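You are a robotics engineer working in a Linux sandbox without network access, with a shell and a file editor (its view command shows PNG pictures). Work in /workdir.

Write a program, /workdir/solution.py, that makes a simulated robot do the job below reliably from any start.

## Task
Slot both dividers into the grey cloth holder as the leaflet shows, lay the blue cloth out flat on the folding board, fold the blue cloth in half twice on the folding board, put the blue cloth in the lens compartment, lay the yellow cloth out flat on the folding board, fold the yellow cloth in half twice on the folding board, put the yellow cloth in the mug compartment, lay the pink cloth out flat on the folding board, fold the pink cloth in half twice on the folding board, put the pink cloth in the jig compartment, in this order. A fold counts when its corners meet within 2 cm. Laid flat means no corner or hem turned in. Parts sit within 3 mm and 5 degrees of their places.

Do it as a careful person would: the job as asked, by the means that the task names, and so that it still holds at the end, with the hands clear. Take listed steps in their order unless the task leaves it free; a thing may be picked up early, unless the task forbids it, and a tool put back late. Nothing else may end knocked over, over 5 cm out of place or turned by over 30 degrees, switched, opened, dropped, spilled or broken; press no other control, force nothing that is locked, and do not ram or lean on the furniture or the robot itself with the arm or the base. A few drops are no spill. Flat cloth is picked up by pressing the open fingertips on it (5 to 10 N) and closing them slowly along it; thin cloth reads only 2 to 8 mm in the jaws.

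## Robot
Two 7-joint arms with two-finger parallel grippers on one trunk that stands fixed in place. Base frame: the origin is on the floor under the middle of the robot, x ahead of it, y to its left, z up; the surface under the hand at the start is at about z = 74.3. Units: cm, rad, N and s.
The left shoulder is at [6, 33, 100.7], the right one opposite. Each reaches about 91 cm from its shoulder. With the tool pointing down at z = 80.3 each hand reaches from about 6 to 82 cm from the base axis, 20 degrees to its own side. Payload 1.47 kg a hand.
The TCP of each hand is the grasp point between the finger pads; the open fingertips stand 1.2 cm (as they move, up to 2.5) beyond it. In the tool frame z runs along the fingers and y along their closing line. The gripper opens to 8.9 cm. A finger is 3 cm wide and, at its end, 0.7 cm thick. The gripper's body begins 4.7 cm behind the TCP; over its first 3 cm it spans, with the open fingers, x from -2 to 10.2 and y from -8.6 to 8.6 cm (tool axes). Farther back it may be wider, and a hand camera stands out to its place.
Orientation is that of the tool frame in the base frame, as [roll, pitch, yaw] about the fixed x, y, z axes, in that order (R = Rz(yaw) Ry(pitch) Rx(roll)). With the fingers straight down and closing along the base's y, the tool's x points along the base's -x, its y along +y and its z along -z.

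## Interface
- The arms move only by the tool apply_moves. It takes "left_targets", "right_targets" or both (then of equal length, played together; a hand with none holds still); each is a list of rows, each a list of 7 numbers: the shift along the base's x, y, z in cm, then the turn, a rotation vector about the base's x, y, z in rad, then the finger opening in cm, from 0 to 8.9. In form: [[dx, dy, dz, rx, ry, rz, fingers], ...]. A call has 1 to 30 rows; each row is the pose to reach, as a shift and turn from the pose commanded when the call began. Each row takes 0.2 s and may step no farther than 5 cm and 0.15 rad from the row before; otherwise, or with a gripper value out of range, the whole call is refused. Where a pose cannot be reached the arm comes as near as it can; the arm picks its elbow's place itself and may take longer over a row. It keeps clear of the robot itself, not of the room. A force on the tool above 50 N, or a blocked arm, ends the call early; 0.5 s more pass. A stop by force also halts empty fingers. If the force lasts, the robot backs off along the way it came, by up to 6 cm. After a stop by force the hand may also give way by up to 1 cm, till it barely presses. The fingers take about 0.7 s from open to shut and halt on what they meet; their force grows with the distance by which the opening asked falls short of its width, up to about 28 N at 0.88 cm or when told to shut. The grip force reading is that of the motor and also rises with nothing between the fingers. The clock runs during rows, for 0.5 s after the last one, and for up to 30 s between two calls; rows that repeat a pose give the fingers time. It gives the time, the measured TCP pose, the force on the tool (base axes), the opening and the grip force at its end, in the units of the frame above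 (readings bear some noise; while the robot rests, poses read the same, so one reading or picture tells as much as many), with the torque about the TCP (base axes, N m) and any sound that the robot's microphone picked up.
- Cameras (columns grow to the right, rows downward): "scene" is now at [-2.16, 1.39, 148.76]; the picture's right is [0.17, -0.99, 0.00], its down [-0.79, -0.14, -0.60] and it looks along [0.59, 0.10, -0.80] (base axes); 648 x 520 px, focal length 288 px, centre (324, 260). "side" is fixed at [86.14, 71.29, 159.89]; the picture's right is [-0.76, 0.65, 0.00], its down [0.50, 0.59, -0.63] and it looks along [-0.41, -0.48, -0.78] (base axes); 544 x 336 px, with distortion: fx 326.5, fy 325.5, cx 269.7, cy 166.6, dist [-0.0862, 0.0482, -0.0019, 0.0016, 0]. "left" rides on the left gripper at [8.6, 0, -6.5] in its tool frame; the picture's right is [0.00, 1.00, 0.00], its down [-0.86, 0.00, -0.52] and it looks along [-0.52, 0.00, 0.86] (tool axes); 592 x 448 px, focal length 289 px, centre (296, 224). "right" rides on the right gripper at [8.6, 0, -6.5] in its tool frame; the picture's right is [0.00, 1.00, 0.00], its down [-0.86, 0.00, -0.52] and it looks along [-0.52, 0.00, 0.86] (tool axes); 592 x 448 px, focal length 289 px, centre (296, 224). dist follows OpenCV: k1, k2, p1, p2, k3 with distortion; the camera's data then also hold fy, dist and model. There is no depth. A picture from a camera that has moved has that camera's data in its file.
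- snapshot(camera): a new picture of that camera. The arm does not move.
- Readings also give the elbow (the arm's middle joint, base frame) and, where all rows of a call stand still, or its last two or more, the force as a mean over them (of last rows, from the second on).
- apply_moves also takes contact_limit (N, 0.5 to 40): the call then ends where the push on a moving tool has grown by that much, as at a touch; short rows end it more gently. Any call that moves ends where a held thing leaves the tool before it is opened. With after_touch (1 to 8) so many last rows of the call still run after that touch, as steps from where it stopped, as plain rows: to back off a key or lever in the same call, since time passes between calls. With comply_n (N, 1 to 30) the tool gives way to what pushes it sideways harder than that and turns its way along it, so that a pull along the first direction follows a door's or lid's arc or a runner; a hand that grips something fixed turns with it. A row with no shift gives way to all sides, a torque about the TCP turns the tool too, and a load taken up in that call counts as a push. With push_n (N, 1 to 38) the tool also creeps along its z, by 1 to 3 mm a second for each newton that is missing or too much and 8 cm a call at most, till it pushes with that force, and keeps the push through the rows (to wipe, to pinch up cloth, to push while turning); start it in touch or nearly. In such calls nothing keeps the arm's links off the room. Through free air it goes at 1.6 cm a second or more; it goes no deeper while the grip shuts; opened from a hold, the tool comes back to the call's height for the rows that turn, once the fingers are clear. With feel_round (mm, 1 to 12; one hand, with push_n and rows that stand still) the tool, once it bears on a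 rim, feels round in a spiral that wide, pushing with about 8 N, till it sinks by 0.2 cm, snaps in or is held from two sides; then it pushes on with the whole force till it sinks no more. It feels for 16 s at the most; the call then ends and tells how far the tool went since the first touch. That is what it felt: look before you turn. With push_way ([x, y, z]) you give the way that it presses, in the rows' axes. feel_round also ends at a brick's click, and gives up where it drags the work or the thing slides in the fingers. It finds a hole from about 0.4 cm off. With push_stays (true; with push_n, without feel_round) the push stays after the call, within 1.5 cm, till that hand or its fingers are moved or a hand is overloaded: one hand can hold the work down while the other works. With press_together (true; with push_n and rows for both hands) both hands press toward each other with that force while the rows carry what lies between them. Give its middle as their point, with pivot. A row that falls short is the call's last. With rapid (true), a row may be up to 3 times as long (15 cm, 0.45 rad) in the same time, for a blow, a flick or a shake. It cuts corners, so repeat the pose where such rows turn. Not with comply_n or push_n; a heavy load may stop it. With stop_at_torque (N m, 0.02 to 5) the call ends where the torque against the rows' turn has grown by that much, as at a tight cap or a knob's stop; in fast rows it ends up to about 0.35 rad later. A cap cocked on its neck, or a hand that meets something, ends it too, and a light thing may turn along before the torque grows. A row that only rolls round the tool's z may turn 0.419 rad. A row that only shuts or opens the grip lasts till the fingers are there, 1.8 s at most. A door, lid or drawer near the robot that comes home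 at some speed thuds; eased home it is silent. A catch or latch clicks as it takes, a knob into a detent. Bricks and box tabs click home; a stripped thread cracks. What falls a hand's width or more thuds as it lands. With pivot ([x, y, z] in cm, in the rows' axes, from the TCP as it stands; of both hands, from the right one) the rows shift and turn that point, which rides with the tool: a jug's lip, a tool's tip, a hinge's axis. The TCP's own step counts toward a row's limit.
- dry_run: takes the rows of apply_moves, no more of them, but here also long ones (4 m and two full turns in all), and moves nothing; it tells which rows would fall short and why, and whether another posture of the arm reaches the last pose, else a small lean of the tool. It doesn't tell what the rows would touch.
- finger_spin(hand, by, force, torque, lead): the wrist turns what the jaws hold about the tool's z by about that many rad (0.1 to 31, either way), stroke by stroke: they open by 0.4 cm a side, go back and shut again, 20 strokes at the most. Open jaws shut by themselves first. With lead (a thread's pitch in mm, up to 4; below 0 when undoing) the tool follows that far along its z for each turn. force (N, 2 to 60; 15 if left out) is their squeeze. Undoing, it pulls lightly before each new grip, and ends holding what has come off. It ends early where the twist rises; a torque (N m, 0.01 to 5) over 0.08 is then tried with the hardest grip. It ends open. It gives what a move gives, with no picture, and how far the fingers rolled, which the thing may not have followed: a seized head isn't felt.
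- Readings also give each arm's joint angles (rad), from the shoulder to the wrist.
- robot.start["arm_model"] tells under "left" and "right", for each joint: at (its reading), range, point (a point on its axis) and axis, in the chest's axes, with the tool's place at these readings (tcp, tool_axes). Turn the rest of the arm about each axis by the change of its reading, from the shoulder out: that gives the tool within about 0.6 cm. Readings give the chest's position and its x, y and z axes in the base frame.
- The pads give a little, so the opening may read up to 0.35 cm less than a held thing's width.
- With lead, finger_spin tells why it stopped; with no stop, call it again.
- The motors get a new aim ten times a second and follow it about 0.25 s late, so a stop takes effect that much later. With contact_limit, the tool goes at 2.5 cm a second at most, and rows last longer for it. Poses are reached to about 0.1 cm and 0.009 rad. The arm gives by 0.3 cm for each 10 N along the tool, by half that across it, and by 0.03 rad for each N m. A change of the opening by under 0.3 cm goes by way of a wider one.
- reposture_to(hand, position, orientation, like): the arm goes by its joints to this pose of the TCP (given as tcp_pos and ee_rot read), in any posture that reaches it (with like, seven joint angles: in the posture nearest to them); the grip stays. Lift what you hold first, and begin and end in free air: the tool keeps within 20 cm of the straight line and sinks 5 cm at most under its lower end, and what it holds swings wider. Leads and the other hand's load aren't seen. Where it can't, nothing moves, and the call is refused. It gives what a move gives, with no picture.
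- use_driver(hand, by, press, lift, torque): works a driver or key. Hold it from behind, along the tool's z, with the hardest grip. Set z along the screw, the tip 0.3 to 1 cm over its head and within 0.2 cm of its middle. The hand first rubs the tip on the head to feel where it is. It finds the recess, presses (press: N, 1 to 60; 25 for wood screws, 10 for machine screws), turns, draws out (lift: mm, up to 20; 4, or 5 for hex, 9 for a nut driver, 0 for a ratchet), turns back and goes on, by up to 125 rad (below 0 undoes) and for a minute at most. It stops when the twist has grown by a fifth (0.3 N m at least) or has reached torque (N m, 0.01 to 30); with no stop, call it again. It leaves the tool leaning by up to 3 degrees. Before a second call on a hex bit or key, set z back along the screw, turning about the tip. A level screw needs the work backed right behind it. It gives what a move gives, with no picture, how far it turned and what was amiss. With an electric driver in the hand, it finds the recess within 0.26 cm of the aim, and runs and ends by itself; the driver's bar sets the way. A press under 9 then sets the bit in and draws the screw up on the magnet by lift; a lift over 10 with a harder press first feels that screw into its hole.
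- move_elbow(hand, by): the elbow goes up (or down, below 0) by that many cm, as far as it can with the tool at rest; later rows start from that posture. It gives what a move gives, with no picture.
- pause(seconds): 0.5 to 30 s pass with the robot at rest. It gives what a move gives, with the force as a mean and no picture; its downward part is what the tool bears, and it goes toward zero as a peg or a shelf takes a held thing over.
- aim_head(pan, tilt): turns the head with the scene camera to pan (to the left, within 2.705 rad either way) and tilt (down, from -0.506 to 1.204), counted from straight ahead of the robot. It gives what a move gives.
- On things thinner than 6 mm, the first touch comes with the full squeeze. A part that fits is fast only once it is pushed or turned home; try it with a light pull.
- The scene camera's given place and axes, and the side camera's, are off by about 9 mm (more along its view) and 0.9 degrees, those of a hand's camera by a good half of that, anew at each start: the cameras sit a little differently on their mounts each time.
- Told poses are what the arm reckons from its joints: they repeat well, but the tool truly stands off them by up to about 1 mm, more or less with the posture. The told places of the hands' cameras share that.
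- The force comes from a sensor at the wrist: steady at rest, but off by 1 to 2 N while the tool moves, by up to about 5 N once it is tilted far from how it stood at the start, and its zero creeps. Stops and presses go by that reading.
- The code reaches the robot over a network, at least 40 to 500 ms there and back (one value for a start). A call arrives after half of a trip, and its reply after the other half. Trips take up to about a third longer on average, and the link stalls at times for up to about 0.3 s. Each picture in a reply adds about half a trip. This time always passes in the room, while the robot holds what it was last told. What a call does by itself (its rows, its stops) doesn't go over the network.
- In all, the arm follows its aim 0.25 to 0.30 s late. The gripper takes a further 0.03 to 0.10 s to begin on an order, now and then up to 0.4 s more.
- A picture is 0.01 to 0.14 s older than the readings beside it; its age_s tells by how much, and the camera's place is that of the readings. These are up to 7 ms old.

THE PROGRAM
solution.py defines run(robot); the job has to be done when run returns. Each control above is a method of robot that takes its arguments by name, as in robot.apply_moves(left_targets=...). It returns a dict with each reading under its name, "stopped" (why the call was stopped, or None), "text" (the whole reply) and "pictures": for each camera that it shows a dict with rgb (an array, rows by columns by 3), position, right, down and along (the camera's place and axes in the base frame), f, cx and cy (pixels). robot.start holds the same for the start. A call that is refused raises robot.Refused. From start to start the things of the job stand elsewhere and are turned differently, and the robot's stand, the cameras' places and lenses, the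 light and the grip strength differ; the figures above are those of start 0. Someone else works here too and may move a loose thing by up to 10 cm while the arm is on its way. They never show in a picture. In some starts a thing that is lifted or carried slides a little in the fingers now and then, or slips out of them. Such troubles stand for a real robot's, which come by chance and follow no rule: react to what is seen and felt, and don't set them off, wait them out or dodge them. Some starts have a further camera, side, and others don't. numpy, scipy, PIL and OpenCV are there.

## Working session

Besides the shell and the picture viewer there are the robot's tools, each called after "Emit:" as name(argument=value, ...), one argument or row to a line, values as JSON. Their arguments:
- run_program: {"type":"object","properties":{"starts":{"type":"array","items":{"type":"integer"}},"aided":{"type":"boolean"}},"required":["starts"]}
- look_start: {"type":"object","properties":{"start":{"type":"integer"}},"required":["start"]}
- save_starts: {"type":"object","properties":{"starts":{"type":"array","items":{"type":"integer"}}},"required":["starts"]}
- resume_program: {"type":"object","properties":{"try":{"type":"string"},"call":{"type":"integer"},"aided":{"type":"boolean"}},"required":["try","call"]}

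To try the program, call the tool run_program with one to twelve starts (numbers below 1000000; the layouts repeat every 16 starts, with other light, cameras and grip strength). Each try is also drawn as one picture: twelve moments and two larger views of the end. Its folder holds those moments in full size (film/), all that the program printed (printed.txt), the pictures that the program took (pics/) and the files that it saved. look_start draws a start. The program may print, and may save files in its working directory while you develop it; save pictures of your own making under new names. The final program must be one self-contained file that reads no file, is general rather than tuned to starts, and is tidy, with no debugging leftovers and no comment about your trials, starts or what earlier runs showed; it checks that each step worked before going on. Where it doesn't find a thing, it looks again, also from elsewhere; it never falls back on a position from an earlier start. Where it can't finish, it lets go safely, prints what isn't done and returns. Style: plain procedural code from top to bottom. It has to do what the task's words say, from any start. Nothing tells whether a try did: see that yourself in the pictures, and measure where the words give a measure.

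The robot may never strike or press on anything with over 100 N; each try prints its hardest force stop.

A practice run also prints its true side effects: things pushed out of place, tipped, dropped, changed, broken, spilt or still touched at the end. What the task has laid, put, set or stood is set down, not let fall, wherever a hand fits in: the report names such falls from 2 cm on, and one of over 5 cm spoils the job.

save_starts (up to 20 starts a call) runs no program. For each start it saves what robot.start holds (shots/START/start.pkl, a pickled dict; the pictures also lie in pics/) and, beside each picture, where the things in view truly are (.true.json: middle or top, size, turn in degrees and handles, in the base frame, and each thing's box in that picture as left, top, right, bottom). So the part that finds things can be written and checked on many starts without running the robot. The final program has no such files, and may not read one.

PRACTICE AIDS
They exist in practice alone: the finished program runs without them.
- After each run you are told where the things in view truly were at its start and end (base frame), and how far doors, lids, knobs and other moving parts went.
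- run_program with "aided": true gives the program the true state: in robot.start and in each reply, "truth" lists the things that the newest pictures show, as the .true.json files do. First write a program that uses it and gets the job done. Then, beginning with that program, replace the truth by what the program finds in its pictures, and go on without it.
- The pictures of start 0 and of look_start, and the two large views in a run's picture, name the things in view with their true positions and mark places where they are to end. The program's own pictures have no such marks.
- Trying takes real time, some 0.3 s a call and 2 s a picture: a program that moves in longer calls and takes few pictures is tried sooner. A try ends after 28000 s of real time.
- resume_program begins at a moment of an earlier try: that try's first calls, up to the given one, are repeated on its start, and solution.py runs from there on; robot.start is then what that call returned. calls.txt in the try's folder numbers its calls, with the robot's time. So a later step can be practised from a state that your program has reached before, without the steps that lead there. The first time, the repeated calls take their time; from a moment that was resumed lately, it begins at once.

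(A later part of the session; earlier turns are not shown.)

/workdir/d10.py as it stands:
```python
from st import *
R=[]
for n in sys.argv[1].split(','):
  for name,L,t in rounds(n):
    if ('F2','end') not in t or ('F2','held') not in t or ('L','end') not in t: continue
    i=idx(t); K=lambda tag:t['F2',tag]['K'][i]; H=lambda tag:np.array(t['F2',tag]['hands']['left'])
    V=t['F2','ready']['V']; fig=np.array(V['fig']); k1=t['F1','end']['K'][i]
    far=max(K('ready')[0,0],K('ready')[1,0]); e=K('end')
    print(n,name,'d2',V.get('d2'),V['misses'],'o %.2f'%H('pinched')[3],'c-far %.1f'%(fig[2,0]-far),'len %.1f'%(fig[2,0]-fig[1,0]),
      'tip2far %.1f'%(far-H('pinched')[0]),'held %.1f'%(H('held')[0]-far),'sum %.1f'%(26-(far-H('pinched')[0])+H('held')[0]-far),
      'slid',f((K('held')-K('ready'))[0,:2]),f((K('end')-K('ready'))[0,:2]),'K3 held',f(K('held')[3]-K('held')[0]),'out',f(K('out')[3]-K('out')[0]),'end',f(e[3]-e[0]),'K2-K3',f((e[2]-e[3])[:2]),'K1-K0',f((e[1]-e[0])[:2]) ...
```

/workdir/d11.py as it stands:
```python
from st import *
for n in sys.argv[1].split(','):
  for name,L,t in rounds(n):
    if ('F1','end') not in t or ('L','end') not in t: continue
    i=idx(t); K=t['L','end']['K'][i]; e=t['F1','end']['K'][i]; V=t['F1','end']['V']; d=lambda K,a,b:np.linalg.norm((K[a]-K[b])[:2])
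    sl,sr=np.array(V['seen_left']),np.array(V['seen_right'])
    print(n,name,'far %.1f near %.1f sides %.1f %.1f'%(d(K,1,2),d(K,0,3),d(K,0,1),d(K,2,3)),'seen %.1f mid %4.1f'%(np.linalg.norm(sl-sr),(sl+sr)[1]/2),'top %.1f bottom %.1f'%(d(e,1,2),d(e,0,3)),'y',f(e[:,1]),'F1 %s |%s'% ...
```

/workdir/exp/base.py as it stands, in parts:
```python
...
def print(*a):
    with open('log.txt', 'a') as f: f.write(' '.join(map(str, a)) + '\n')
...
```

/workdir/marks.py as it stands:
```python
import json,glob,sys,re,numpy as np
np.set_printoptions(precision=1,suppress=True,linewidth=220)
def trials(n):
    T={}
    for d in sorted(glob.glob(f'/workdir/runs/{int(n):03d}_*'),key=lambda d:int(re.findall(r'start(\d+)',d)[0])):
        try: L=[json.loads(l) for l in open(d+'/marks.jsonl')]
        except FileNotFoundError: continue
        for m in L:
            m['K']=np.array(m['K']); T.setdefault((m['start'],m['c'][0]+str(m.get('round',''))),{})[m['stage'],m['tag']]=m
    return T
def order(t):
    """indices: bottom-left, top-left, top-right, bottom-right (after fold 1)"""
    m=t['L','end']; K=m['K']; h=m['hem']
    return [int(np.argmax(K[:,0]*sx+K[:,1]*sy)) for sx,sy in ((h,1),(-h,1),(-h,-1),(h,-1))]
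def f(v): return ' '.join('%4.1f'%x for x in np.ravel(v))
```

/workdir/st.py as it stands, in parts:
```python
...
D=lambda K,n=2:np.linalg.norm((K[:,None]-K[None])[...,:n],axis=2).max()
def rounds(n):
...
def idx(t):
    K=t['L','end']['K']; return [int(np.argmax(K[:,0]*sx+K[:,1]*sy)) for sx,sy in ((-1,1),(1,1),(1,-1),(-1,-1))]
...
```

Emit:
run_program(
  starts=[160,161,162,164,165,166,167,169,170,173,174,175],
  aided=true,
)

```text
start 160: the program ran to its end; ended at 1435 s after 668 calls; force stops 0; side effects: none; picture: runs/050_start160/film.png
truly, at the start (base frame, cm): green divider middle [69.0, 13.5, 76.6], turned -90.0 degrees; orange divider middle [73.0, 13.5, 76.6], turned -90.0 degrees; blue cloth middle [42.8, 45.5, 75.4], its own corners [[48.0, 37.5, 75.8], [54.5, 53.0, 74.2], [35.3, 55.5, 74.1], [33.3, 38.0, 74.4]], 47% lying open; folding board top [50.0, 13.5, 74.3], turned 90.0 degrees; lens compartment top [43.9, -14.9, 74.4], turned 90.0 degrees; yellow cloth middle [54.8, 43.5, 75.5], its own corners [[49.5, 34.4, 74.1], [58.7, 34.6, 74.1], [60.0, 50.8, 74.1], [49.6, 49.1, 74.1]], 31% lying open; mug compartment top [43.9, -32.1, 74.4], turned 90.0 degrees; pink cloth middle [71.2, 47.3, 75.2], its own corners [[81.6, 38.4, 74.7], [78.9, 58.6, 74.1], [64.5, 56.0, 74.1], [61.1, 38.2, 74.1]], 51% lying open; jig compartment top [61.1, -14.9, 74.4], turned 90.0 degrees
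truly, at the end (base frame, cm): green divider middle [69.0, 13.5, 76.6], turned -90.0 degrees; orange divider middle [73.0, 13.5, 76.6], turned -90.0 degrees; blue cloth middle [49.6, 14.5, 74.7], its own corners [[61.9, 1.0, 74.4], [38.0, 5.9, 74.4], [38.0, 20.2, 74.4], [62.3, 24.1, 74.4]], 83% lying open; folding board top [50.0, 13.5, 74.3], turned 90.0 degrees; lens compartment top [43.9, -14.9, 74.4], turned 90.0 degrees; yellow cloth middle [54.8, 43.4, 75.4], its own corners [[51.2, 33.9, 74.1], [59.0, 34.3, 74.1], [60.0, 50.8, 74.1], [49.5, 49.1, 74.1]], 31% lying open; mug compartment top [43.9, -32.1, 74.4], turned 90.0 degrees; pink cloth middle [71.2, 47.3, 75.2], its own corners [[81.6, 38.4, 74.7], [78.9, 58.6, 74.1], [64.5, 56.0, 74.1], [61.1, 38.2, 74.1]], 51% lying open; jig compartment top [61.1, -14.9, 74.4], turned 90.0 degrees; leaflet middle [88.6, 15.2, 87.3], turned -96.0 degrees
Stopped, as time. Not done: lay out, fold and stow the blue cloth; lay out, fold and stow the yellow cloth; lay out, fold and stow the pink cloth

start 161: the program ran to its end; ended at 1447 s after 640 calls; force stops 0; side effects: none; picture: runs/050_start161/film.png
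truly, at the start (base frame, cm): green divider middle [69.0, -1.5, 76.6], turned -90.0 degrees; orange divider middle [77.2, 0.7, 76.2], turned -89.0 degrees; blue cloth middle [42.3, 26.6, 75.4], its own corners [[49.4, 18.3, 74.1], [53.6, 33.0, 77.0], [33.2, 36.2, 74.1], [31.7, 15.2, 74.2]], 53% lying open; folding board top [50.0, -1.5, 74.3], turned 90.0 degrees; lens compartment top [43.9, -29.9, 74.4], turned 90.0 degrees; yellow cloth middle [54.8, 28.6, 75.5], its own corners [[49.1, 19.6, 74.1], [58.7, 19.6, 74.1], [60.0, 35.8, 74.1], [49.7, 34.2, 74.1]], 31% lying open; mug compartment top [43.9, -47.1, 74.4], turned 90.0 degrees; pink cloth middle [73.4, 33.4, 74.1], its own corners [[85.0, 18.2, 74.1], [88.5, 44.0, 74.2], [62.5, 47.7, 74.1], [59.8, 22.5, 76.7]], 100% lying open; jig compartment top [61.1, -29.9, 74.4], turned 90.0 degrees
truly, at the end (base frame, cm): green divider middle [69.0, -1.5, 76.6], turned -90.0 degrees; orange divider middle [77.2, 0.7, 76.2], turned -89.0 degrees; blue cloth middle [50.0, -0.9, 74.6], its own corners [[37.4, 12.4, 74.8], [62.3, 11.8, 74.4], [62.8, -13.5, 74.6], [37.5, -13.2, 74.4]], 96% lying open; folding board top [50.0, -1.5, 74.3], turned 90.0 degrees; lens compartment top [43.9, -29.9, 74.4], turned 90.0 degrees; yellow cloth middle [55.3, 28.3, 75.5], its own corners [[54.8, 18.6, 74.4], [59.8, 19.4, 74.1], [60.0, 35.8, 74.1], [49.5, 34.0, 74.1]], 29% lying open; mug compartment top [43.9, -47.1, 74.4], turned 90.0 degrees; pink cloth middle [73.4, 33.4, 74.1], its own corners [[85.0, 18.2, 74.1], [88.5, 44.0, 74.2], [62.5, 47.7, 74.1], [60.0, 22.6, 77.0]], 100% lying open; jig compartment top [61.1, -29.9, 74.4], turned 90.0 degrees; leaflet middle [90.1, -2.8, 87.3], turned -87.0 degrees
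Stopped, as time. Not done: lay out, fold and stow the blue cloth; lay out, fold and stow the yellow cloth; lay out, fold and stow the pink cloth

start 162: the program ran to its end; ended at 1408 s after 657 calls; force stops 0; side effects: none; picture: runs/050_start162/film.png
truly, at the start (base frame, cm): green divider middle [59.0, -21.5, 76.6], turned -90.0 degrees; orange divider middle [63.0, -21.5, 76.6], turned -90.0 degrees; blue cloth middle [33.2, 11.3, 75.5], its own corners [[40.1, 2.6, 77.0], [45.5, 19.4, 74.2], [25.6, 20.7, 74.1], [27.1, 0.9, 74.3]], 44% lying open; folding board top [40.0, -21.5, 74.3], turned 90.0 degrees; lens compartment top [33.9, -49.9, 74.4], turned 90.0 degrees; yellow cloth middle [44.8, 8.5, 75.5], its own corners [[39.1, -0.5, 74.1], [48.6, -0.4, 74.1], [50.0, 15.8, 74.1], [39.6, 14.2, 74.1]], 31% lying open; mug compartment top [33.9, -67.1, 74.4], turned 90.0 degrees; pink cloth middle [63.1, 11.6, 74.2], its own corners [[75.2, -3.1, 74.1], [77.8, 22.6, 74.2], [51.7, 25.6, 74.1], [49.7, 0.0, 76.1]], 100% lying open; jig compartment top [51.1, -49.9, 74.4], turned 90.0 degrees; leaflet middle [75.1, -25.7, 87.3], turned -92.0 degrees
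truly, at the end (base frame, cm): green divider middle [59.0, -21.5, 76.6], turned -90.0 degrees; orange divider middle [63.0, -21.5, 76.6], turned -90.0 degrees; blue cloth middle [39.9, -22.0, 74.6], its own corners [[27.0, -34.8, 74.6], [51.3, -33.6, 74.4], [52.1, -10.0, 74.5], [28.7, -11.2, 75.3]], 95% lying open; folding board top [40.0, -21.5, 74.3], turned 90.0 degrees; lens compartment top [33.9, -49.9, 74.4], turned 90.0 degrees; yellow cloth middle [44.7, 8.0, 75.4], its own corners [[42.7, -2.3, 74.1], [48.9, -0.4, 74.1], [50.0, 15.9, 74.1], [38.5, 12.8, 74.1]], 33% lying open; mug compartment top [33.9, -67.1, 74.4], turned 90.0 degrees; pink cloth middle [63.1, 11.6, 74.1], its own corners [[75.2, -3.1, 74.1], [77.8, 22.6, 74.2], [51.7, 25.6, 74.1], [49.8, 0.1, 76.1]], 100% lying open; jig compartment top [51.1, -49.9, 74.4], turned 90.0 degrees; leaflet middle [75.1, -25.7, 87.3], turned -92.0 degrees
Stopped, as time. Not done: lay out, fold and stow the blue cloth; lay out, fold and stow the yellow cloth; lay out, fold and stow the pink cloth

start 164: the program ran to its end; ended at 1406 s after 637 calls; force stops 0; side effects: none; picture: runs/050_start164/film.png
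truly, at the start (base frame, cm): green divider middle [64.0, -6.5, 76.6], turned -90.0 degrees; orange divider middle [67.9, -6.8, 76.6], turned -90.0 degrees; blue cloth middle [35.3, 20.9, 75.2], its own corners [[38.3, 11.7, 74.1], [44.9, 29.6, 76.2], [28.0, 30.6, 74.1], [25.9, 11.8, 74.3]], 50% lying open; folding board top [45.0, -6.5, 74.3], turned 90.0 degrees; lens compartment top [38.9, -34.9, 74.4], turned 90.0 degrees; yellow cloth middle [49.8, 23.5, 75.5], its own corners [[44.6, 14.4, 74.1], [53.7, 14.6, 74.1], [55.0, 30.8, 74.1], [44.6, 29.2, 74.1]], 31% lying open; mug compartment top [38.9, -52.1, 74.4], turned 90.0 degrees; pink cloth middle [69.0, 25.9, 74.1], its own corners [[83.0, 12.9, 74.1], [82.2, 38.8, 74.2], [55.9, 38.3, 74.1], [56.7, 12.6, 74.2]], 100% lying open; jig compartment top [56.1, -34.9, 74.4], turned 90.0 degrees; leaflet middle [82.6, -12.2, 87.3], turned -94.0 degrees
truly, at the end (base frame, cm): green divider middle [64.0, -6.5, 76.6], turned -90.0 degrees; orange divider middle [67.9, -6.8, 76.6], turned -90.0 degrees; blue cloth middle [41.6, -6.9, 75.0], its own corners [[35.6, -2.4, 76.6], [48.0, -3.0, 75.3], [54.5, -0.9, 74.4], [46.8, -15.6, 75.0]], 53% lying open; folding board top [45.0, -6.5, 74.3], turned 90.0 degrees; lens compartment top [38.9, -34.9, 74.4], turned 90.0 degrees; yellow cloth middle [49.9, 23.4, 75.4], its own corners [[48.0, 13.8, 74.1], [53.9, 14.6, 74.1], [55.0, 30.8, 74.1], [44.6, 29.2, 74.1]], 31% lying open; mug compartment top [38.9, -52.1, 74.4], turned 90.0 degrees; pink cloth middle [69.0, 25.9, 74.1], its own corners [[83.0, 12.9, 74.1], [82.2, 38.8, 74.2], [55.9, 38.3, 74.1], [56.7, 12.6, 74.2]], 100% lying open; jig compartment top [56.1, -34.9, 74.4], turned 90.0 degrees
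Stopped, as time. Not done: lay out, fold and stow the blue cloth; lay out, fold and stow the yellow cloth; lay out, fold and stow the pink cloth

start 165: the program ran to its end; ended at 1475 s after 600 calls; force stops 0; side effects: none; picture: runs/050_start165/film.png
truly, at the start (base frame, cm): green divider middle [64.0, 3.5, 76.6], turned -90.0 degrees; orange divider middle [68.0, 3.5, 76.6], turned -90.0 degrees; blue cloth middle [35.7, 30.3, 75.4], its own corners [[42.7, 25.4, 74.1], [43.9, 39.5, 76.7], [27.9, 39.1, 74.1], [29.2, 20.8, 74.1]], 44% lying open; folding board top [45.0, 3.5, 74.3], turned 90.0 degrees; lens compartment top [38.9, -24.9, 74.4], turned 90.0 degrees; yellow cloth middle [49.8, 33.5, 75.5], its own corners [[44.1, 24.5, 74.1], [53.7, 24.6, 74.1], [55.0, 40.8, 74.1], [44.6, 39.2, 74.1]], 31% lying open; mug compartment top [38.9, -42.1, 74.4], turned 90.0 degrees; pink cloth middle [65.0, 32.4, 75.5], its own corners [[60.4, 24.2, 74.1], [67.0, 21.6, 74.2], [68.9, 42.7, 74.3], [59.6, 39.9, 74.1]], 32% lying open; jig compartment top [56.1, -24.9, 74.4], turned 90.0 degrees; leaflet middle [82.9, -2.6, 87.3], turned -90.0 degrees
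truly, at the end (base frame, cm): green divider middle [64.0, 3.5, 76.6], turned -90.0 degrees; orange divider middle [68.0, 3.5, 76.6], turned -90.0 degrees; blue cloth middle [43.7, 5.0, 74.5], its own corners [[56.7, -8.3, 74.6], [57.2, 16.6, 74.4], [32.0, 18.3, 74.4], [32.5, -6.1, 74.4]], 97% lying open; folding board top [45.0, 3.5, 74.3], turned 90.0 degrees; lens compartment top [38.9, -24.9, 74.4], turned 90.0 degrees; yellow cloth middle [50.2, 33.4, 75.5], its own corners [[49.7, 23.7, 74.6], [54.6, 24.7, 74.1], [55.0, 40.9, 74.1], [44.5, 39.1, 74.1]], 29% lying open; mug compartment top [38.9, -42.1, 74.4], turned 90.0 degrees; pink cloth middle [65.0, 32.4, 75.5], its own corners [[60.4, 24.2, 74.1], [67.0, 21.6, 74.2], [68.9, 42.7, 74.3], [59.6, 39.9, 74.1]], 32% lying open; jig compartment top [56.1, -24.9, 74.4], turned 90.0 degrees; leaflet middle [82.9, -2.6, 87.3], turned -90.0 degrees
Stopped, as time. Not done: lay out, fold and stow the blue cloth; lay out, fold and stow the yellow cloth; lay out, fold and stow the pink cloth

start 166: the program ran to its end; ended at 1464 s after 619 calls; force stops 0; side effects: none; picture: runs/050_start166/film.png
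truly, at the start (base frame, cm): green divider middle [69.0, 3.5, 76.6], turned -90.0 degrees; orange divider middle [73.0, 3.5, 76.6], turned -90.0 degrees; blue cloth middle [42.0, 37.3, 75.3], its own corners [[48.7, 29.5, 74.1], [53.2, 46.7, 74.4], [34.3, 47.0, 76.3], [33.0, 29.3, 74.4]], 50% lying open; folding board top [50.0, 3.5, 74.3], turned 90.0 degrees; lens compartment top [43.9, -24.9, 74.4], turned 90.0 degrees; yellow cloth middle [54.8, 33.5, 75.5], its own corners [[49.1, 24.5, 74.1], [58.7, 24.6, 74.1], [60.0, 40.8, 74.1], [49.6, 39.2, 74.1]], 31% lying open; mug compartment top [43.9, -42.1, 74.4], turned 90.0 degrees; pink cloth middle [73.8, 37.6, 75.2], its own corners [[82.4, 28.5, 74.1], [82.2, 48.0, 74.1], [66.2, 46.8, 74.1], [63.6, 29.1, 74.1]], 50% lying open; jig compartment top [61.1, -24.9, 74.4], turned 90.0 degrees
truly, at the end (base frame, cm): green divider middle [69.2, 2.1, 76.7], turned -90.0 degrees; orange divider middle [73.0, 3.5, 76.6], turned -90.0 degrees; blue cloth middle [58.3, 3.9, 75.6], its own corners [[56.4, -7.0, 74.4], [63.8, -5.2, 75.0], [56.1, 13.2, 75.1], [56.5, 8.1, 74.4]], 25% lying open; folding board top [50.0, 3.5, 74.3], turned 90.0 degrees; lens compartment top [43.9, -24.9, 74.4], turned 90.0 degrees; yellow cloth middle [54.8, 33.2, 75.4], its own corners [[51.7, 22.9, 74.1], [59.5, 24.1, 74.1], [60.0, 41.0, 74.1], [49.1, 38.6, 74.1]], 34% lying open; mug compartment top [43.9, -42.1, 74.4], turned 90.0 degrees; pink cloth middle [73.8, 37.6, 75.2], its own corners [[82.4, 28.5, 74.1], [82.2, 48.0, 74.1], [66.2, 46.8, 74.1], [63.6, 29.1, 74.1]], 50% lying open; jig compartment top [61.1, -24.9, 74.4], turned 90.0 degrees; leaflet middle [89.3, 7.5, 87.3], turned -89.0 degrees
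Stopped, as time. Not done: lay out, fold and stow the blue cloth; lay out, fold and stow the yellow cloth; lay out, fold and stow the pink cloth

start 167: the program ran to its end; ended at 1429 s after 585 calls; force stops 0; side effects: none; picture: runs/050_start167/film.png
truly, at the start (base frame, cm): green divider middle [64.0, -1.5, 76.6], turned -90.0 degrees; orange divider middle [68.0, -1.5, 76.6], turned -90.0 degrees; blue cloth middle [37.6, 30.0, 75.6], its own corners [[44.1, 23.2, 76.3], [49.0, 38.5, 75.2], [30.2, 40.3, 75.3], [28.9, 19.4, 74.8]], 44% lying open; folding board top [45.0, -1.5, 74.3], turned 90.0 degrees; lens compartment top [38.9, -29.9, 74.4], turned 90.0 degrees; yellow cloth middle [49.8, 28.5, 75.5], its own corners [[44.1, 19.5, 74.1], [53.7, 19.6, 74.1], [55.0, 35.8, 74.1], [44.6, 34.2, 74.1]], 31% lying open; mug compartment top [38.9, -47.1, 74.4], turned 90.0 degrees; pink cloth middle [67.1, 31.9, 75.2], its own corners [[75.2, 23.7, 74.6], [74.8, 41.8, 74.1], [57.6, 40.5, 74.1], [57.9, 22.5, 74.1]], 47% lying open; jig compartment top [56.1, -29.9, 74.4], turned 90.0 degrees
truly, at the end (base frame, cm): green divider middle [64.0, -1.5, 76.6], turned -90.0 degrees; orange divider middle [68.0, -1.5, 76.6], turned -90.0 degrees; blue cloth middle [44.5, 5.1, 75.2], its own corners [[52.0, 11.0, 74.4], [44.6, 9.8, 75.8], [44.0, 11.1, 74.7], [49.9, 12.7, 74.4]], 28% lying open; folding board top [45.0, -1.5, 74.3], turned 90.0 degrees; lens compartment top [38.9, -29.9, 74.4], turned 90.0 degrees; yellow cloth middle [50.0, 28.3, 75.4], its own corners [[48.5, 18.8, 74.1], [54.7, 19.1, 74.1], [55.0, 36.0, 74.1], [44.2, 33.8, 74.1]], 33% lying open; mug compartment top [38.9, -47.1, 74.4], turned 90.0 degrees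; pink cloth middle [67.1, 31.9, 75.2], its own corners [[75.2, 23.7, 74.6], [74.8, 41.8, 74.1], [57.6, 40.5, 74.1], [57.9, 22.5, 74.1]], 47% lying open; jig compartment top [56.1, -29.9, 74.4], turned 90.0 degrees; leaflet middle [81.4, 4.9, 87.3], turned -89.0 degrees
Stopped, as time. Not done: lay out, fold and stow the blue cloth; lay out, fold and stow the yellow cloth; lay out, fold and stow the pink cloth

start 169: the program ran to its end; ended at 1472 s after 683 calls; force stops 0; side effects: none; picture: runs/050_start169/film.png
truly, at the start (base frame, cm): green divider middle [64.0, 3.5, 76.6], turned -90.0 degrees; orange divider middle [68.0, 3.5, 76.6], turned -90.0 degrees; blue cloth middle [37.0, 33.9, 75.4], its own corners [[42.7, 26.2, 76.0], [48.3, 42.3, 74.6], [28.1, 43.3, 74.1], [29.0, 24.6, 74.4]], 47% lying open; folding board top [45.0, 3.5, 74.3], turned 90.0 degrees; lens compartment top [38.9, -24.9, 74.4], turned 90.0 degrees; yellow cloth middle [49.8, 33.5, 75.5], its own corners [[44.1, 24.5, 74.1], [53.7, 24.6, 74.1], [55.0, 40.8, 74.1], [44.6, 39.1, 74.1]], 31% lying open; mug compartment top [38.9, -42.1, 74.4], turned 90.0 degrees; pink cloth middle [64.9, 33.7, 75.3], its own corners [[73.5, 23.5, 74.1], [72.9, 44.3, 74.1], [57.2, 42.9, 74.1], [55.4, 26.8, 74.1]], 49% lying open; jig compartment top [56.1, -24.9, 74.4], turned 90.0 degrees
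truly, at the end (base frame, cm): green divider middle [64.0, 3.5, 76.6], turned -90.0 degrees; orange divider middle [68.0, 3.5, 76.6], turned -90.0 degrees; blue cloth middle [51.9, 3.0, 74.9], its own corners [[39.2, 7.4, 74.7], [51.4, -13.0, 74.3], [43.0, -0.5, 74.4], [56.9, 16.2, 74.4]], 49% lying open; folding board top [45.0, 3.5, 74.3], turned 90.0 degrees; lens compartment top [38.9, -24.9, 74.4], turned 90.0 degrees; yellow cloth middle [49.9, 32.9, 75.4], its own corners [[49.6, 23.4, 74.2], [54.3, 24.5, 74.1], [55.0, 40.9, 74.1], [43.4, 37.5, 74.1]], 32% lying open; mug compartment top [38.9, -42.1, 74.4], turned 90.0 degrees; pink cloth middle [64.9, 33.7, 75.3], its own corners [[73.5, 23.5, 74.1], [72.9, 44.3, 74.1], [57.2, 43.0, 74.1], [55.6, 26.8, 74.1]], 49% lying open; jig compartment top [56.1, -24.9, 74.4], turned 90.0 degrees; leaflet middle [80.6, -7.6, 87.3], turned -93.0 degrees
Stopped, as time. Not done: lay out, fold and stow the blue cloth; lay out, fold and stow the yellow cloth; lay out, fold and stow the pink cloth

start 170: the program ran to its end; ended at 1418 s after 655 calls; force stops 0; side effects: none; picture: runs/050_start170/film.png
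truly, at the start (base frame, cm): green divider middle [64.0, 3.5, 76.6], turned -90.0 degrees; orange divider middle [70.3, 3.2, 76.2], turned -91.0 degrees; blue cloth middle [38.0, 36.1, 75.3], its own corners [[45.8, 27.2, 76.0], [50.5, 44.4, 74.7], [31.5, 46.6, 74.1], [31.0, 23.9, 74.8]], 52% lying open; folding board top [45.0, 3.5, 74.3], turned 90.0 degrees; lens compartment top [38.9, -24.9, 74.4], turned 90.0 degrees; yellow cloth middle [49.8, 33.5, 75.5], its own corners [[44.0, 24.5, 74.1], [53.7, 24.6, 74.1], [55.0, 40.8, 74.1], [44.6, 39.2, 74.1]], 31% lying open; mug compartment top [38.9, -42.1, 74.4], turned 90.0 degrees; pink cloth middle [65.1, 35.2, 75.3], its own corners [[73.9, 25.0, 74.1], [73.3, 45.8, 74.1], [57.2, 44.5, 74.1], [55.6, 27.6, 74.1]], 50% lying open; jig compartment top [56.1, -24.9, 74.4], turned 90.0 degrees; leaflet middle [82.4, 2.2, 87.3], turned -89.0 degrees
truly, at the end (base frame, cm): green divider middle [64.0, 3.5, 76.6], turned -90.0 degrees; orange divider middle [70.3, 3.2, 76.2], turned -91.0 degrees; blue cloth middle [45.5, 3.1, 75.5], its own corners [[38.6, 4.7, 74.7], [44.8, 12.6, 76.3], [54.9, -6.9, 76.5], [49.0, 10.6, 74.4]], 31% lying open; folding board top [45.0, 3.5, 74.3], turned 90.0 degrees; lens compartment top [38.9, -24.9, 74.4], turned 90.0 degrees; yellow cloth middle [49.8, 33.2, 75.4], its own corners [[48.8, 23.8, 74.1], [54.4, 24.7, 74.1], [55.0, 40.9, 74.1], [43.9, 38.3, 74.1]], 32% lying open; mug compartment top [38.9, -42.1, 74.4], turned 90.0 degrees; pink cloth middle [65.1, 35.2, 75.3], its own corners [[73.9, 25.0, 74.1], [73.3, 45.8, 74.1], [57.2, 44.6, 74.1], [55.6, 27.6, 74.1]], 50% lying open; jig compartment top [56.1, -24.9, 74.4], turned 90.0 degrees; leaflet middle [82.4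, 2.2, 87.3], turned -89.0 degrees
Stopped, as time. Not done: lay out, fold and stow the blue cloth; lay out, fold and stow the yellow cloth; lay out, fold and stow the pink cloth

start 173: the program ran to its end; ended at 1410 s after 652 calls; force stops 0; side effects: none; picture: runs/050_start173/film.png
truly, at the start (base frame, cm): green divider middle [59.0, -31.5, 76.6], turned -90.0 degrees; orange divider middle [63.0, -31.5, 76.6], turned -90.0 degrees; blue cloth middle [34.0, 3.1, 75.6], its own corners [[41.7, -4.7, 76.8], [45.8, 12.1, 74.1], [25.0, 10.7, 75.1], [26.9, -10.1, 74.3]], 52% lying open; folding board top [40.0, -31.5, 74.3], turned 90.0 degrees; lens compartment top [33.9, -59.9, 74.4], turned 90.0 degrees; yellow cloth middle [44.8, -1.5, 75.5], its own corners [[39.0, -10.4, 74.1], [48.7, -10.4, 74.1], [50.0, 5.8, 74.1], [39.6, 4.2, 74.1]], 31% lying open; mug compartment top [33.9, -77.1, 74.4], turned 90.0 degrees; pink cloth middle [60.9, 2.4, 75.3], its own corners [[67.2, -5.4, 75.4], [72.3, 10.6, 74.1], [51.2, 9.8, 74.4], [50.9, -7.6, 74.1]], 48% lying open; jig compartment top [51.1, -59.9, 74.4], turned 90.0 degrees; leaflet middle [79.0, -22.8, 87.3], turned -83.0 degrees
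truly, at the end (base frame, cm): green divider middle [59.0, -31.5, 76.6], turned -90.0 degrees; orange divider middle [63.0, -31.5, 76.6], turned -90.0 degrees; blue cloth middle [48.0, -29.8, 75.2], its own corners [[39.9, -17.2, 74.7], [51.4, -39.1, 74.7], [50.7, -40.2, 75.5], [49.2, -18.7, 75.7]], 37% lying open; folding board top [40.0, -31.5, 74.3], turned 90.0 degrees; lens compartment top [33.9, -59.9, 74.4], turned 90.0 degrees; yellow cloth middle [45.2, -2.2, 75.4], its own corners [[43.9, -12.7, 74.3], [50.7, -11.8, 74.1], [50.0, 5.9, 74.1], [38.4, 1.9, 74.1]], 32% lying open; mug compartment top [33.9, -77.1, 74.4], turned 90.0 degrees; pink cloth middle [60.9, 2.4, 75.3], its own corners [[67.2, -5.4, 75.4], [72.3, 10.6, 74.1], [51.2, 9.8, 74.4], [51.0, -7.6, 74.1]], 48% lying open; jig compartment top [51.1, -59.9, 74.4], turned 90.0 degrees; leaflet middle [79.0, -22.8, 87.3], turned -83.0 degrees
Stopped, as time. Not done: lay out, fold and stow the blue cloth; lay out, fold and stow the yellow cloth; lay out, fold and stow the pink cloth

start 174: the program ran to its end; ended at 1409 s after 692 calls; force stops 0; side effects: none; picture: runs/050_start174/film.png
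truly, at the start (base frame, cm): green divider middle [69.0, 8.5, 76.6], turned -90.0 degrees; orange divider middle [73.0, 8.5, 76.6], turned -90.0 degrees; blue cloth middle [44.8, 41.0, 75.8], its own corners [[53.0, 32.8, 74.2], [53.5, 50.0, 76.5], [38.2, 51.1, 74.1], [38.3, 29.9, 74.1]], 46% lying open; folding board top [50.0, 8.5, 74.3], turned 90.0 degrees; lens compartment top [43.9, -19.9, 74.4], turned 90.0 degrees; yellow cloth middle [54.8, 38.5, 75.5], its own corners [[49.7, 29.2, 74.1], [58.7, 29.6, 74.1], [60.0, 45.8, 74.1], [49.6, 44.2, 74.1]], 31% lying open; mug compartment top [43.9, -37.1, 74.4], turned 90.0 degrees; pink cloth middle [73.5, 41.4, 74.1], its own corners [[89.7, 31.4, 74.1], [83.7, 56.6, 74.2], [58.4, 50.8, 75.1], [63.9, 26.1, 74.2]], 100% lying open; jig compartment top [61.1, -19.9, 74.4], turned 90.0 degrees
truly, at the end (base frame, cm): green divider middle [69.0, 8.5, 76.6], turned -90.0 degrees; orange divider middle [73.0, 8.5, 76.6], turned -90.0 degrees; blue cloth middle [49.9, 8.6, 74.5], its own corners [[37.2, -5.1, 74.4], [62.4, -4.5, 74.6], [62.3, 21.2, 74.4], [37.8, 19.9, 74.4]], 99% lying open; folding board top [50.0, 8.5, 74.3], turned 90.0 degrees; lens compartment top [43.9, -19.9, 74.4], turned 90.0 degrees; yellow cloth middle [54.8, 37.4, 75.4], its own corners [[51.0, 27.1, 74.1], [59.9, 28.7, 74.1], [60.0, 45.9, 74.1], [48.0, 41.2, 74.1]], 33% lying open; mug compartment top [43.9, -37.1, 74.4], turned 90.0 degrees; pink cloth middle [73.5, 41.4, 74.1], its own corners [[89.7, 31.4, 74.1], [83.7, 56.6, 74.2], [58.3, 50.9, 74.1], [63.9, 26.1, 74.2]], 100% lying open; jig compartment top [61.1, -19.9, 74.4], turned 90.0 degrees; leaflet middle [87.1, 5.7, 87.3], turned -95.0 degrees
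Stopped, as time. Not done: lay out, fold and stow the blue cloth; lay out, fold and stow the yellow cloth; lay out, fold and stow the pink cloth

start 175: the program ran to its end; ended at 1421 s after 582 calls; force stops 0; side effects: none; picture: runs/050_start175/film.png
truly, at the start (base frame, cm): green divider middle [74.0, 2.9, 76.6], turned -90.0 degrees; orange divider middle [78.0, 3.5, 76.6], turned -90.0 degrees; blue cloth middle [50.0, 34.2, 76.0], its own corners [[56.5, 25.9, 74.1], [60.2, 42.3, 75.9], [43.1, 44.4, 76.2], [41.4, 22.9, 74.1]], 49% lying open; folding board top [55.0, 3.5, 74.3], turned 90.0 degrees; lens compartment top [48.9, -24.9, 74.4], turned 90.0 degrees; yellow cloth middle [59.8, 33.5, 75.5], its own corners [[54.3, 24.4, 74.1], [63.7, 24.6, 74.1], [65.0, 40.8, 74.1], [54.6, 39.2, 74.1]], 31% lying open; mug compartment top [48.9, -42.1, 74.4], turned 90.0 degrees; pink cloth middle [75.5, 34.7, 75.2], its own corners [[86.0, 25.6, 74.7], [84.2, 45.4, 74.1], [66.3, 43.2, 74.1], [67.4, 24.5, 74.1]], 51% lying open; jig compartment top [66.1, -24.9, 74.4], turned 90.0 degrees
truly, at the end (base frame, cm): green divider middle [74.2, 2.9, 76.7], turned -90.0 degrees; orange divider middle [78.0, 3.5, 76.6], turned -90.0 degrees; blue cloth middle [45.4, 10.2, 75.0], its own corners [[45.8, -3.6, 74.4], [41.5, 19.8, 76.9], [41.9, 20.2, 76.6], [45.8, -2.1, 75.1]], 39% lying open; folding board top [55.0, 3.5, 74.3], turned 90.0 degrees; lens compartment top [48.9, -24.9, 74.4], turned 90.0 degrees; yellow cloth middle [59.8, 33.3, 75.4], its own corners [[56.0, 23.4, 74.1], [64.3, 23.6, 74.1], [65.0, 40.9, 74.1], [54.1, 38.7, 74.1]], 33% lying open; mug compartment top [48.9, -42.1, 74.4], turned 90.0 degrees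; pink cloth middle [75.5, 34.7, 75.2], its own corners [[86.0, 25.6, 74.7], [84.2, 45.4, 74.1], [66.3, 43.2, 74.1], [67.4, 24.5, 74.1]], 51% lying open; jig compartment top [66.1, -24.9, 74.4], turned 90.0 degrees
Stopped, as time. Not done: lay out, fold and stow the blue cloth; lay out, fold and stow the yellow cloth; lay out, fold and stow the pink cloth
```

```bash
cd /workdir; cat > u.py <<'E'
from st import *
# u.py N : story of each round
for name,L,t in rounds(sys.argv[1]):
    s=name+' '
    i=idx(t) if ('L','end') in t else None
    for m in L:
        g,st=m['tag'],m['stage']; o=min(99,int(100*m['open'])); K=m['K']
        if re.match('fetch|pull$|turn|spread|unfold',g): s+=g[0]+'%d'%o
        elif g=='peel': s+=' P%d'%o
        elif g=='hooked': s+='[%.2f %.2f]'%(m['V']['roll'],min(h[3] for h in m['hands'].values()))
        elif g=='end' and st=='L': s+=' flat%d'%o
        elif g=='end' and st=='F1': K=K[i]; s+=' F1 %.1f %.1f'%(D(K[:2]),D(K[2:]))
        elif g=='end': s+=' %s %.1f'%(st,D(K))+(' (%.1f)'%D(K,3) if st=='S' else '')
    print(s,'@%d'%L[-1]['t'],*[L[-1]['V'].get(k) for k in sys.argv[2:]])
E
python3 u.py 50 undo
```

```text
160b0 f47s57t65s69 flat98 F1 0.6 0.1 P53[0.07 0.23] @429 0
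160b1 s77 flat99 F1 3.7 1.1 P53[0.07 0.21] @644 0
160b2 s71 flat99 F1 0.8 0.4 F2 0.8 S 1.0 (1.9)u28 P21[0.10 0.69] @1021 1
160b3 t28s31t56s61t94s93s84 @1425 1
161b0 f53t87s96 flat99 F1 0.7 0.6 F2 1.4 P27[0.10 0.24] @415 1
161b1 t24p25t31s33s32t31s33 P33[0.10 0.15]t28s31t73s74s94t93s93t92s93s95t96s97 @1436 1
162b0 f44s72 flat99 F1 0.2 0.8 F2 1.7 S 3.0 (3.3)u27 P22[0.10 0.41] P32[0.10 0.85] @489 2
162b1 s33s25t21s23s40t44s46s40t55s55s78t92s94s96 @1397 2
164b0 f50s85 flat99 F1 0.2 1.3 P53[0.10 0.23] @306 3
164b1 s81 flat99 F1 0.6 0.8 F2 2.2 P26[0.10 0.84] P49[0.10 0.21] @622 3
164b2 t75s76 flat99 F1 1.6 1.5 F2 2.3 S 2.4 (2.4)u28 P28[0.10 0.23] @1023 0
164b3 t38s39s40t42s42 P43[0.10 0.44] @1386 0
165b0 f44s79 flat99 F1 0.7 1.5 F2 1.4 P27[0.10 0.89] @402 0
165b1 t36s37s28s33s49t55s52t87s92s97t98s97s97t99s98 @1462 0
166b0 f50t76s82 flat99 F1 0.3 0.7 F2 1.8 S 1.8 (2.0)u27 P23[0.10 0.48] @528 1
166b1 t18t18p18p19s23t40s42t43t45s46s45t47t46s46 P49[0.10 0.24]s25 @1453 1
167b0 f44t90s91 flat98 F1 0.3 0.8 P50[0.07 0.23] @383 2
167b1 s73 flat99 F1 1.0 0.6 F2 1.7 P26[0.10 0.32] P51[0.10 0.84] @730 2
167b2 t62s62s96t97s98 flat99 F1 1.1 1.1 F2 2.2 S 2.8 (2.8)u26 P26[0.10 0.52] P27 @1401 3
169b0 f47s83 flat99 F1 0.9 0.4 F2 1.4 P28[0.10 0.85] P47[0.07 0.25] @408 3
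169b1 s72t76t80s81 flat98 F1 0.4 0.6 P52[0.07 0.25] @765 3
169b2 s77 flat98 F1 0.2 0.9 F2 2.6 P27[0.10 0.25] @1043 0
169b3 t37s38s40t43s45t47s46 @1462 0
170b0 f52s68 flat99 F1 0.6 0.4 F2 2.8 P28[0.10 0.26] @360 0
170b1 t40s39s39t38t40s38 P38[0.10 0.83]s24s26t30s32s53t44s45s49 P39[0.10 0.29]s35t33 @1398 0
173b0 f52s75t73s72t97s97t46s48t94s95t97 flat98 F1 0.8 0.4 P52[0.07 0.25] @745 1
173b1 s73 flat99 @922 1
173b2  flat99 F1 0.9 0.7 F2 2.3 S 2.2 (2.2)u27 P25[0.10 0.68] P43[0.10 0.84] @1297 2
173b3 t28s28 @1399 2
174b0 f46t81s83 flat99 F1 1.2 1.5 F2 1.3 P27[0.10 0.36] P51[0.10 0.24] @398 2
174b1 t70s70t51s52t59s59s77t75s77 flat99 F1 0.7 1.5 P52[0.10 0.64] @1008 2
174b2 s76 flat99 F1 0.9 2.2 P53[0.04 0.24] @1218 3
174b3 s77s99t99 @1383 3
175b0 f49t93s94 flat99 F1 0.1 0.6 F2 1.1 S 1.2 (1.3)u27 P28[0.10 0.28] P36[0.10 0.72] @588 3
175b1 t43s46t79s89s96 flat97 F1 0.3 0.6 P53[0.10 0.20] @1097 3
175b2 s86 flat99 F1 1.0 1.0 F2 1.1 P27[0.10 0.28] @1397 0
```

```bash
cd /workdir; python3 d10.py 50 | cut -c4-250; python3 d11.py 50 | cut -c4-250
```

```text
160b2 d2 None 1 o 0.28 c-far -0.1 len 25.3 tip2far 22.7 held -3.1 sum 0.3 slid  0.0  0.1  0.1  0.0 K3 held -2.6  0.9  4.0 out -0.2  0.8  1.8 end -0.2  0.6  1.6 K2-K3  0.6 -0.3 K1-K0  0.1  0.8
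161b0 d2 None 0 o 0.27 c-far 0.0 len 26.1 tip2far 23.1 held -3.2 sum -0.3 slid  0.0  0.0  0.0  0.0 K3 held -1.0  0.4  3.7 out  0.9  0.3  1.2 end  0.9  0.2  1.0 K2-K3  0.4  0.4 K1-K0  0.6  0.4
162b0 d2 None 0 o 0.30 c-far -0.2 len 25.3 tip2far 23.0 held -2.7 sum 0.3 slid  0.0  0.0  0.1  0.0 K3 held -2.5  0.4  3.6 out -0.7  0.5  1.6 end -0.6  0.2  1.4 K2-K3  1.7  0.0 K1-K0  0.1  0.1
164b1 d2 None 0 o 0.27 c-far -0.2 len 25.8 tip2far 23.1 held -3.2 sum -0.2 slid -0.8 -0.5 -0.8 -0.5 K3 held -2.5  1.2  2.5 out  0.3  1.1  2.9 end  1.7  0.9  1.5 K2-K3  0.4 -0.2 K1-K0  0.4 -0.4
164b2 d2 None 0 o 0.32 c-far -0.3 len 25.9 tip2far 23.6 held -3.2 sum -0.9 slid -0.5  0.0 -0.7  0.0 K3 held -3.5  1.1  4.0 out  0.3  0.3  2.5 end  1.2  0.3  1.1 K2-K3  1.1 -0.2 K1-K0  0.1  0.7
165b0 d2 None 0 o 0.29 c-far -0.0 len 26.2 tip2far 23.6 held -3.1 sum -0.7 slid  0.0 -0.3  0.8 -0.6 K3 held -1.7  1.1  3.6 out  0.1  1.5  1.5 end  0.1  1.4  1.4 K2-K3  0.9 -0.7 K1-K0  0.3  0.1
166b0 d2 None 0 o 0.33 c-far -0.2 len 26.1 tip2far 23.1 held -3.5 sum -0.6 slid -0.4 -0.1 -0.5 -0.1 K3 held -3.2  0.4  4.5 out  0.0 -0.4  1.4 end  0.2 -0.5  1.0 K2-K3  1.3  0.7 K1-K0 -0.2 -0.5
167b1 d2 None 0 o 0.29 c-far -0.3 len 26.1 tip2far 23.4 held -3.5 sum -0.9 slid  0.0 -0.1 -0.1 -0.1 K3 held -3.4  0.0  3.6 out -1.1  0.0  1.3 end -0.9 -0.1  1.0 K2-K3  1.7  0.2 K1-K0 -0.9 -0.3
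167b2 d2 None 0 o 0.29 c-far -0.2 len 26.4 tip2far 23.9 held -3.4 sum -1.3 slid -0.3  0.0 -0.3 -0.1 K3 held -3.1  0.4  3.7 out -1.5  0.2  1.4 end -1.4  0.3  1.3 K2-K3  2.1  0.7 K1-K0 -1.2  0.4
169b0 d2 None 0 o 0.28 c-far -0.1 len 25.3 tip2far 23.1 held -2.7 sum 0.2 slid -0.3  0.0 -0.3  0.0 K3 held -1.0  0.2  3.1 out  0.0 -0.1  0.5 end  0.0 -0.2  0.5 K2-K3  1.0  0.4 K1-K0 -0.3  0.6
169b2 d2 None 0 o 0.33 c-far -0.1 len 25.2 tip2far 22.8 held -2.7 sum 0.5 slid -0.5  0.1 -0.4  0.1 K3 held -3.6  1.3  3.7 out -0.4  0.6  1.0 end -0.5  0.6  0.7 K2-K3  2.2 -1.3 K1-K0 -0.6 -0.6
170b0 d2 None 0 o 0.29 c-far -0.3 len 25.7 tip2far 23.4 held -3.1 sum -0.4 slid -0.6  0.0 -0.5  0.0 K3 held -0.8  0.5  2.8 out  0.0  0.2  0.2 end -0.1  0.1  0.2 K2-K3  1.8  0.3 K1-K0 -1.0 -0.3
173b2 d2 None 0 o 0.31 c-far -0.4 len 25.3 tip2far 23.2 held -2.9 sum -0.1 slid -0.6 -0.2 -0.6 -0.2 K3 held -5.5  0.0  1.4 out  0.4 -0.5  2.9 end  1.3 -0.8  1.3 K2-K3  0.6  0.5 K1-K0 -0.3 -0.9
174b0 d2 None 0 o 0.32 c-far 0.1 len 26.8 tip2far 23.4 held -3.5 sum -0.9 slid -0.2 -0.1 -0.1 -0.2 K3 held -2.6  0.3  4.2 out  0.9 -0.2  1.6 end  1.0 -0.2  1.1 K2-K3  0.3  0.5 K1-K0  0.9  0.5
175b0 d2 None 0 o 0.28 c-far -0.0 len 25.8 tip2far 22.9 held -3.1 sum 0.0 slid -0.2  0.0 -0.1 -0.1 K3 held -0.8  0.1  3.5 out  0.5 -0.1  0.5 end  0.5 -0.1  0.5 K2-K3  0.3  0.6 K1-K0 -0.2  0.0
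175b2 d2 None 0 o 0.28 c-far -0.1 len 25.0 tip2far 23.0 held -2.4 sum 0.7 slid  0.1  0.0  0.1 -0.1 K3 held -1.9  1.1  3.5 out -0.2  0.3  1.6 end -0.1  0.2  0.9 K2-K3  0.8  0.3 K1-K0 -0.2  1.1
160b0 far 25.3 near 25.1 sides 25.4 24.5 seen 25.1 mid  0.4 top 25.5 bottom 25.9 y 12.7 12.2 -13.2 -13.2 F1 -0.5 -0.4 | 0.1  0.0 z  0.3  0.6  0.6  0.1 
160b1 far 25.2 near 25.1 sides 25.5 26.0 seen 24.8 mid  0.7 top 21.1 bottom 25.8 y 13.7 10.2 -10.9 -12.1 F1  1.2 -3.5 |-0.3  1.1 z  0.2  0.8  0.5  0.1 
160b2 far 25.3 near 24.2 sides 26.0 25.6 seen 24.2 mid  0.7 top 25.3 bottom 25.5 y 13.6 13.8 -11.4 -11.8 F1 -0.7  0.3 | 0.2  0.4 z  0.2  0.4  0.3  0.1 D 0.8
161b0 far 25.5 near 25.2 sides 25.0 25.5 seen 25.5 mid  0.2 top 25.7 bottom 25.8 y 13.5 14.0 -11.7 -12.3 F1 -0.5  0.5 | 0.0  0.6 z  0.1  0.6  0.5  0.1 D 1.4
162b0 far 25.4 near 24.7 sides 25.7 25.4 seen 24.0 mid  0.3 top 25.1 bottom 25.7 y 13.3 13.3 -11.8 -12.3 F1 -0.2  0.0 | 0.6  0.5 z  0.1  0.3  0.6  0.1 D 1.7
164b0 far 25.3 near 25.2 sides 25.6 26.2 seen 24.9 mid  0.1 top 25.1 bottom 25.9 y 11.9 12.1 -13.0 -13.9 F1  0.0  0.2 | 0.9  0.9 z  0.1  0.2  0.2  0.1 
164b1 far 25.3 near 25.0 sides 26.1 25.9 seen 24.7 mid -0.1 top 25.3 bottom 25.7 y 12.3 12.7 -12.6 -13.4 F1  0.4  0.4 | 0.2  0.8 z  0.1  0.2  0.1  0.1 D 2.2
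164b2 far 25.1 near 25.3 sides 26.0 25.5 seen 24.5 mid -0.3 top 25.1 bottom 25.5 y 11.6 12.7 -12.3 -13.6 F1 -1.1  1.1 | 0.7  1.3 z  0.1  0.3  0.3  0.1 D 2.3
165b0 far 25.5 near 25.1 sides 25.8 25.7 seen 25.0 mid -0.2 top 25.4 bottom 25.9 y 12.6 13.2 -12.1 -13.1 F1 -0.3  0.6 | 1.1  1.0 z  0.1  0.4  0.2  0.1 D 1.4
166b0 far 25.3 near 25.2 sides 24.1 25.6 seen 25.2 mid -0.8 top 25.7 bottom 26.1 y 12.4 12.7 -13.0 -13.7 F1  0.0  0.3 | 0.2  0.7 z  0.1  0.5  0.4  0.1 D 1.8
167b0 far 25.2 near 25.6 sides 25.3 25.3 seen 25.4 mid -0.8 top 25.7 bottom 26.1 y 12.0 12.3 -13.4 -14.1 F1  0.1  0.3 | 0.3  0.7 z  0.1  0.3  0.5  0.1 
167b1 far 25.6 near 25.4 sides 25.6 25.9 seen 24.9 mid  0.8 top 25.5 bottom 25.9 y 13.3 12.3 -13.2 -12.6 F1  0.3 -1.0 | 0.1 -0.6 z  0.1  0.3  0.2  0.1 D 1.7
167b2 far 25.5 near 24.9 sides 25.4 24.9 seen 24.4 mid  1.3 top 25.6 bottom 25.7 y 13.7 12.7 -12.9 -12.0 F1 -0.4 -1.0 |-0.6 -0.9 z  0.1  0.3  0.2  0.1 D 2.2
169b0 far 25.3 near 25.0 sides 25.9 25.5 seen 25.2 mid  0.1 top 25.3 bottom 25.8 y 12.7 12.7 -12.4 -12.8 F1 -0.9  0.0 |-0.1  0.4 z  0.1  0.3  0.7  0.1 D 1.4
169b1 far 25.2 near 24.4 sides 25.7 24.7 seen 25.0 mid -1.5 top 25.6 bottom 25.7 y 11.4 11.8 -13.8 -14.3 F1  0.2  0.4 |-0.3  0.5 z  0.3  0.5  0.5  0.1 
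169b2 far 25.0 near 25.4 sides 25.4 25.8 seen 24.9 mid -1.1 top 25.0 bottom 25.6 y 11.7 11.7 -13.3 -13.8 F1  0.2  0.0 | 0.8  0.5 z  0.1  0.3  0.5  0.1 D 2.6
170b0 far 25.2 near 24.8 sides 25.3 25.5 seen 24.5 mid  0.3 top 25.3 bottom 25.6 y 13.2 12.6 -12.6 -12.3 F1  0.1 -0.6 |-0.3 -0.3 z  0.1  0.3  0.6  0.6 D 2.8
173b0 far 25.7 near 24.4 sides 25.1 24.8 seen 25.4 mid -1.8 top 25.6 bottom 26.1 y 11.2 10.6 -14.8 -14.8 F1  0.6 -0.6 |-0.4  0.0 z  0.0  0.1  0.5  0.0 
173b2 far 24.7 near 25.4 sides 25.2 25.7 seen 25.2 mid -0.2 top 24.7 bottom 25.8 y 11.3 10.9 -13.8 -14.5 F1  0.8 -0.4 |-0.1  0.7 z  0.0  0.0  0.2  0.0 D 2.3
174b0 far 25.5 near 25.4 sides 25.1 24.8 seen 24.9 mid -1.1 top 25.7 bottom 26.1 y 12.2 13.3 -12.4 -13.9 F1 -0.5  1.1 |-0.2  1.5 z  0.5  0.5  0.4  0.1 D 1.3
174b1 far 25.3 near 25.2 sides 25.3 25.4 seen 24.9 mid -0.7 top 24.9 bottom 25.4 y 11.2 11.9 -12.9 -13.9 F1 -0.2  0.7 | 1.1  1.0 z  0.2  0.6  0.1  0.7 
174b2 far 25.1 near 25.0 sides 26.1 25.5 seen 24.8 mid -0.8 top 24.5 bottom 25.8 y 11.9 12.7 -11.8 -13.9 F1  0.3  0.8 |-0.5  2.1 z  0.3  0.3  1.1  0.1 
175b0 far 25.2 near 25.7 sides 25.3 25.7 seen 25.5 mid  0.2 top 25.6 bottom 26.2 y 13.6 13.4 -12.2 -12.7 F1 -0.1 -0.1 |-0.4  0.5 z  0.1  0.4  0.3  0.2 D 1.1
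175b1 far 25.3 near 24.7 sides 25.6 25.2 seen 25.0 mid  0.8 top 25.3 bottom 25.6 y 13.8 13.7 -11.6 -11.8 F1 -0.3 -0.1 |-0.6  0.2 z  0.4  0.8  0.6  0.1 
175b2 far 25.2 near 24.8 sides 25.9 25.6 seen 24.7 mid  1.2 top 24.2 bottom 25.3 y 13.9 13.8 -10.3 -11.3 F1 -1.0 -0.1 | 0.1  1.0 z  0.1  0.6  0.4  0.5 D 1.1
```

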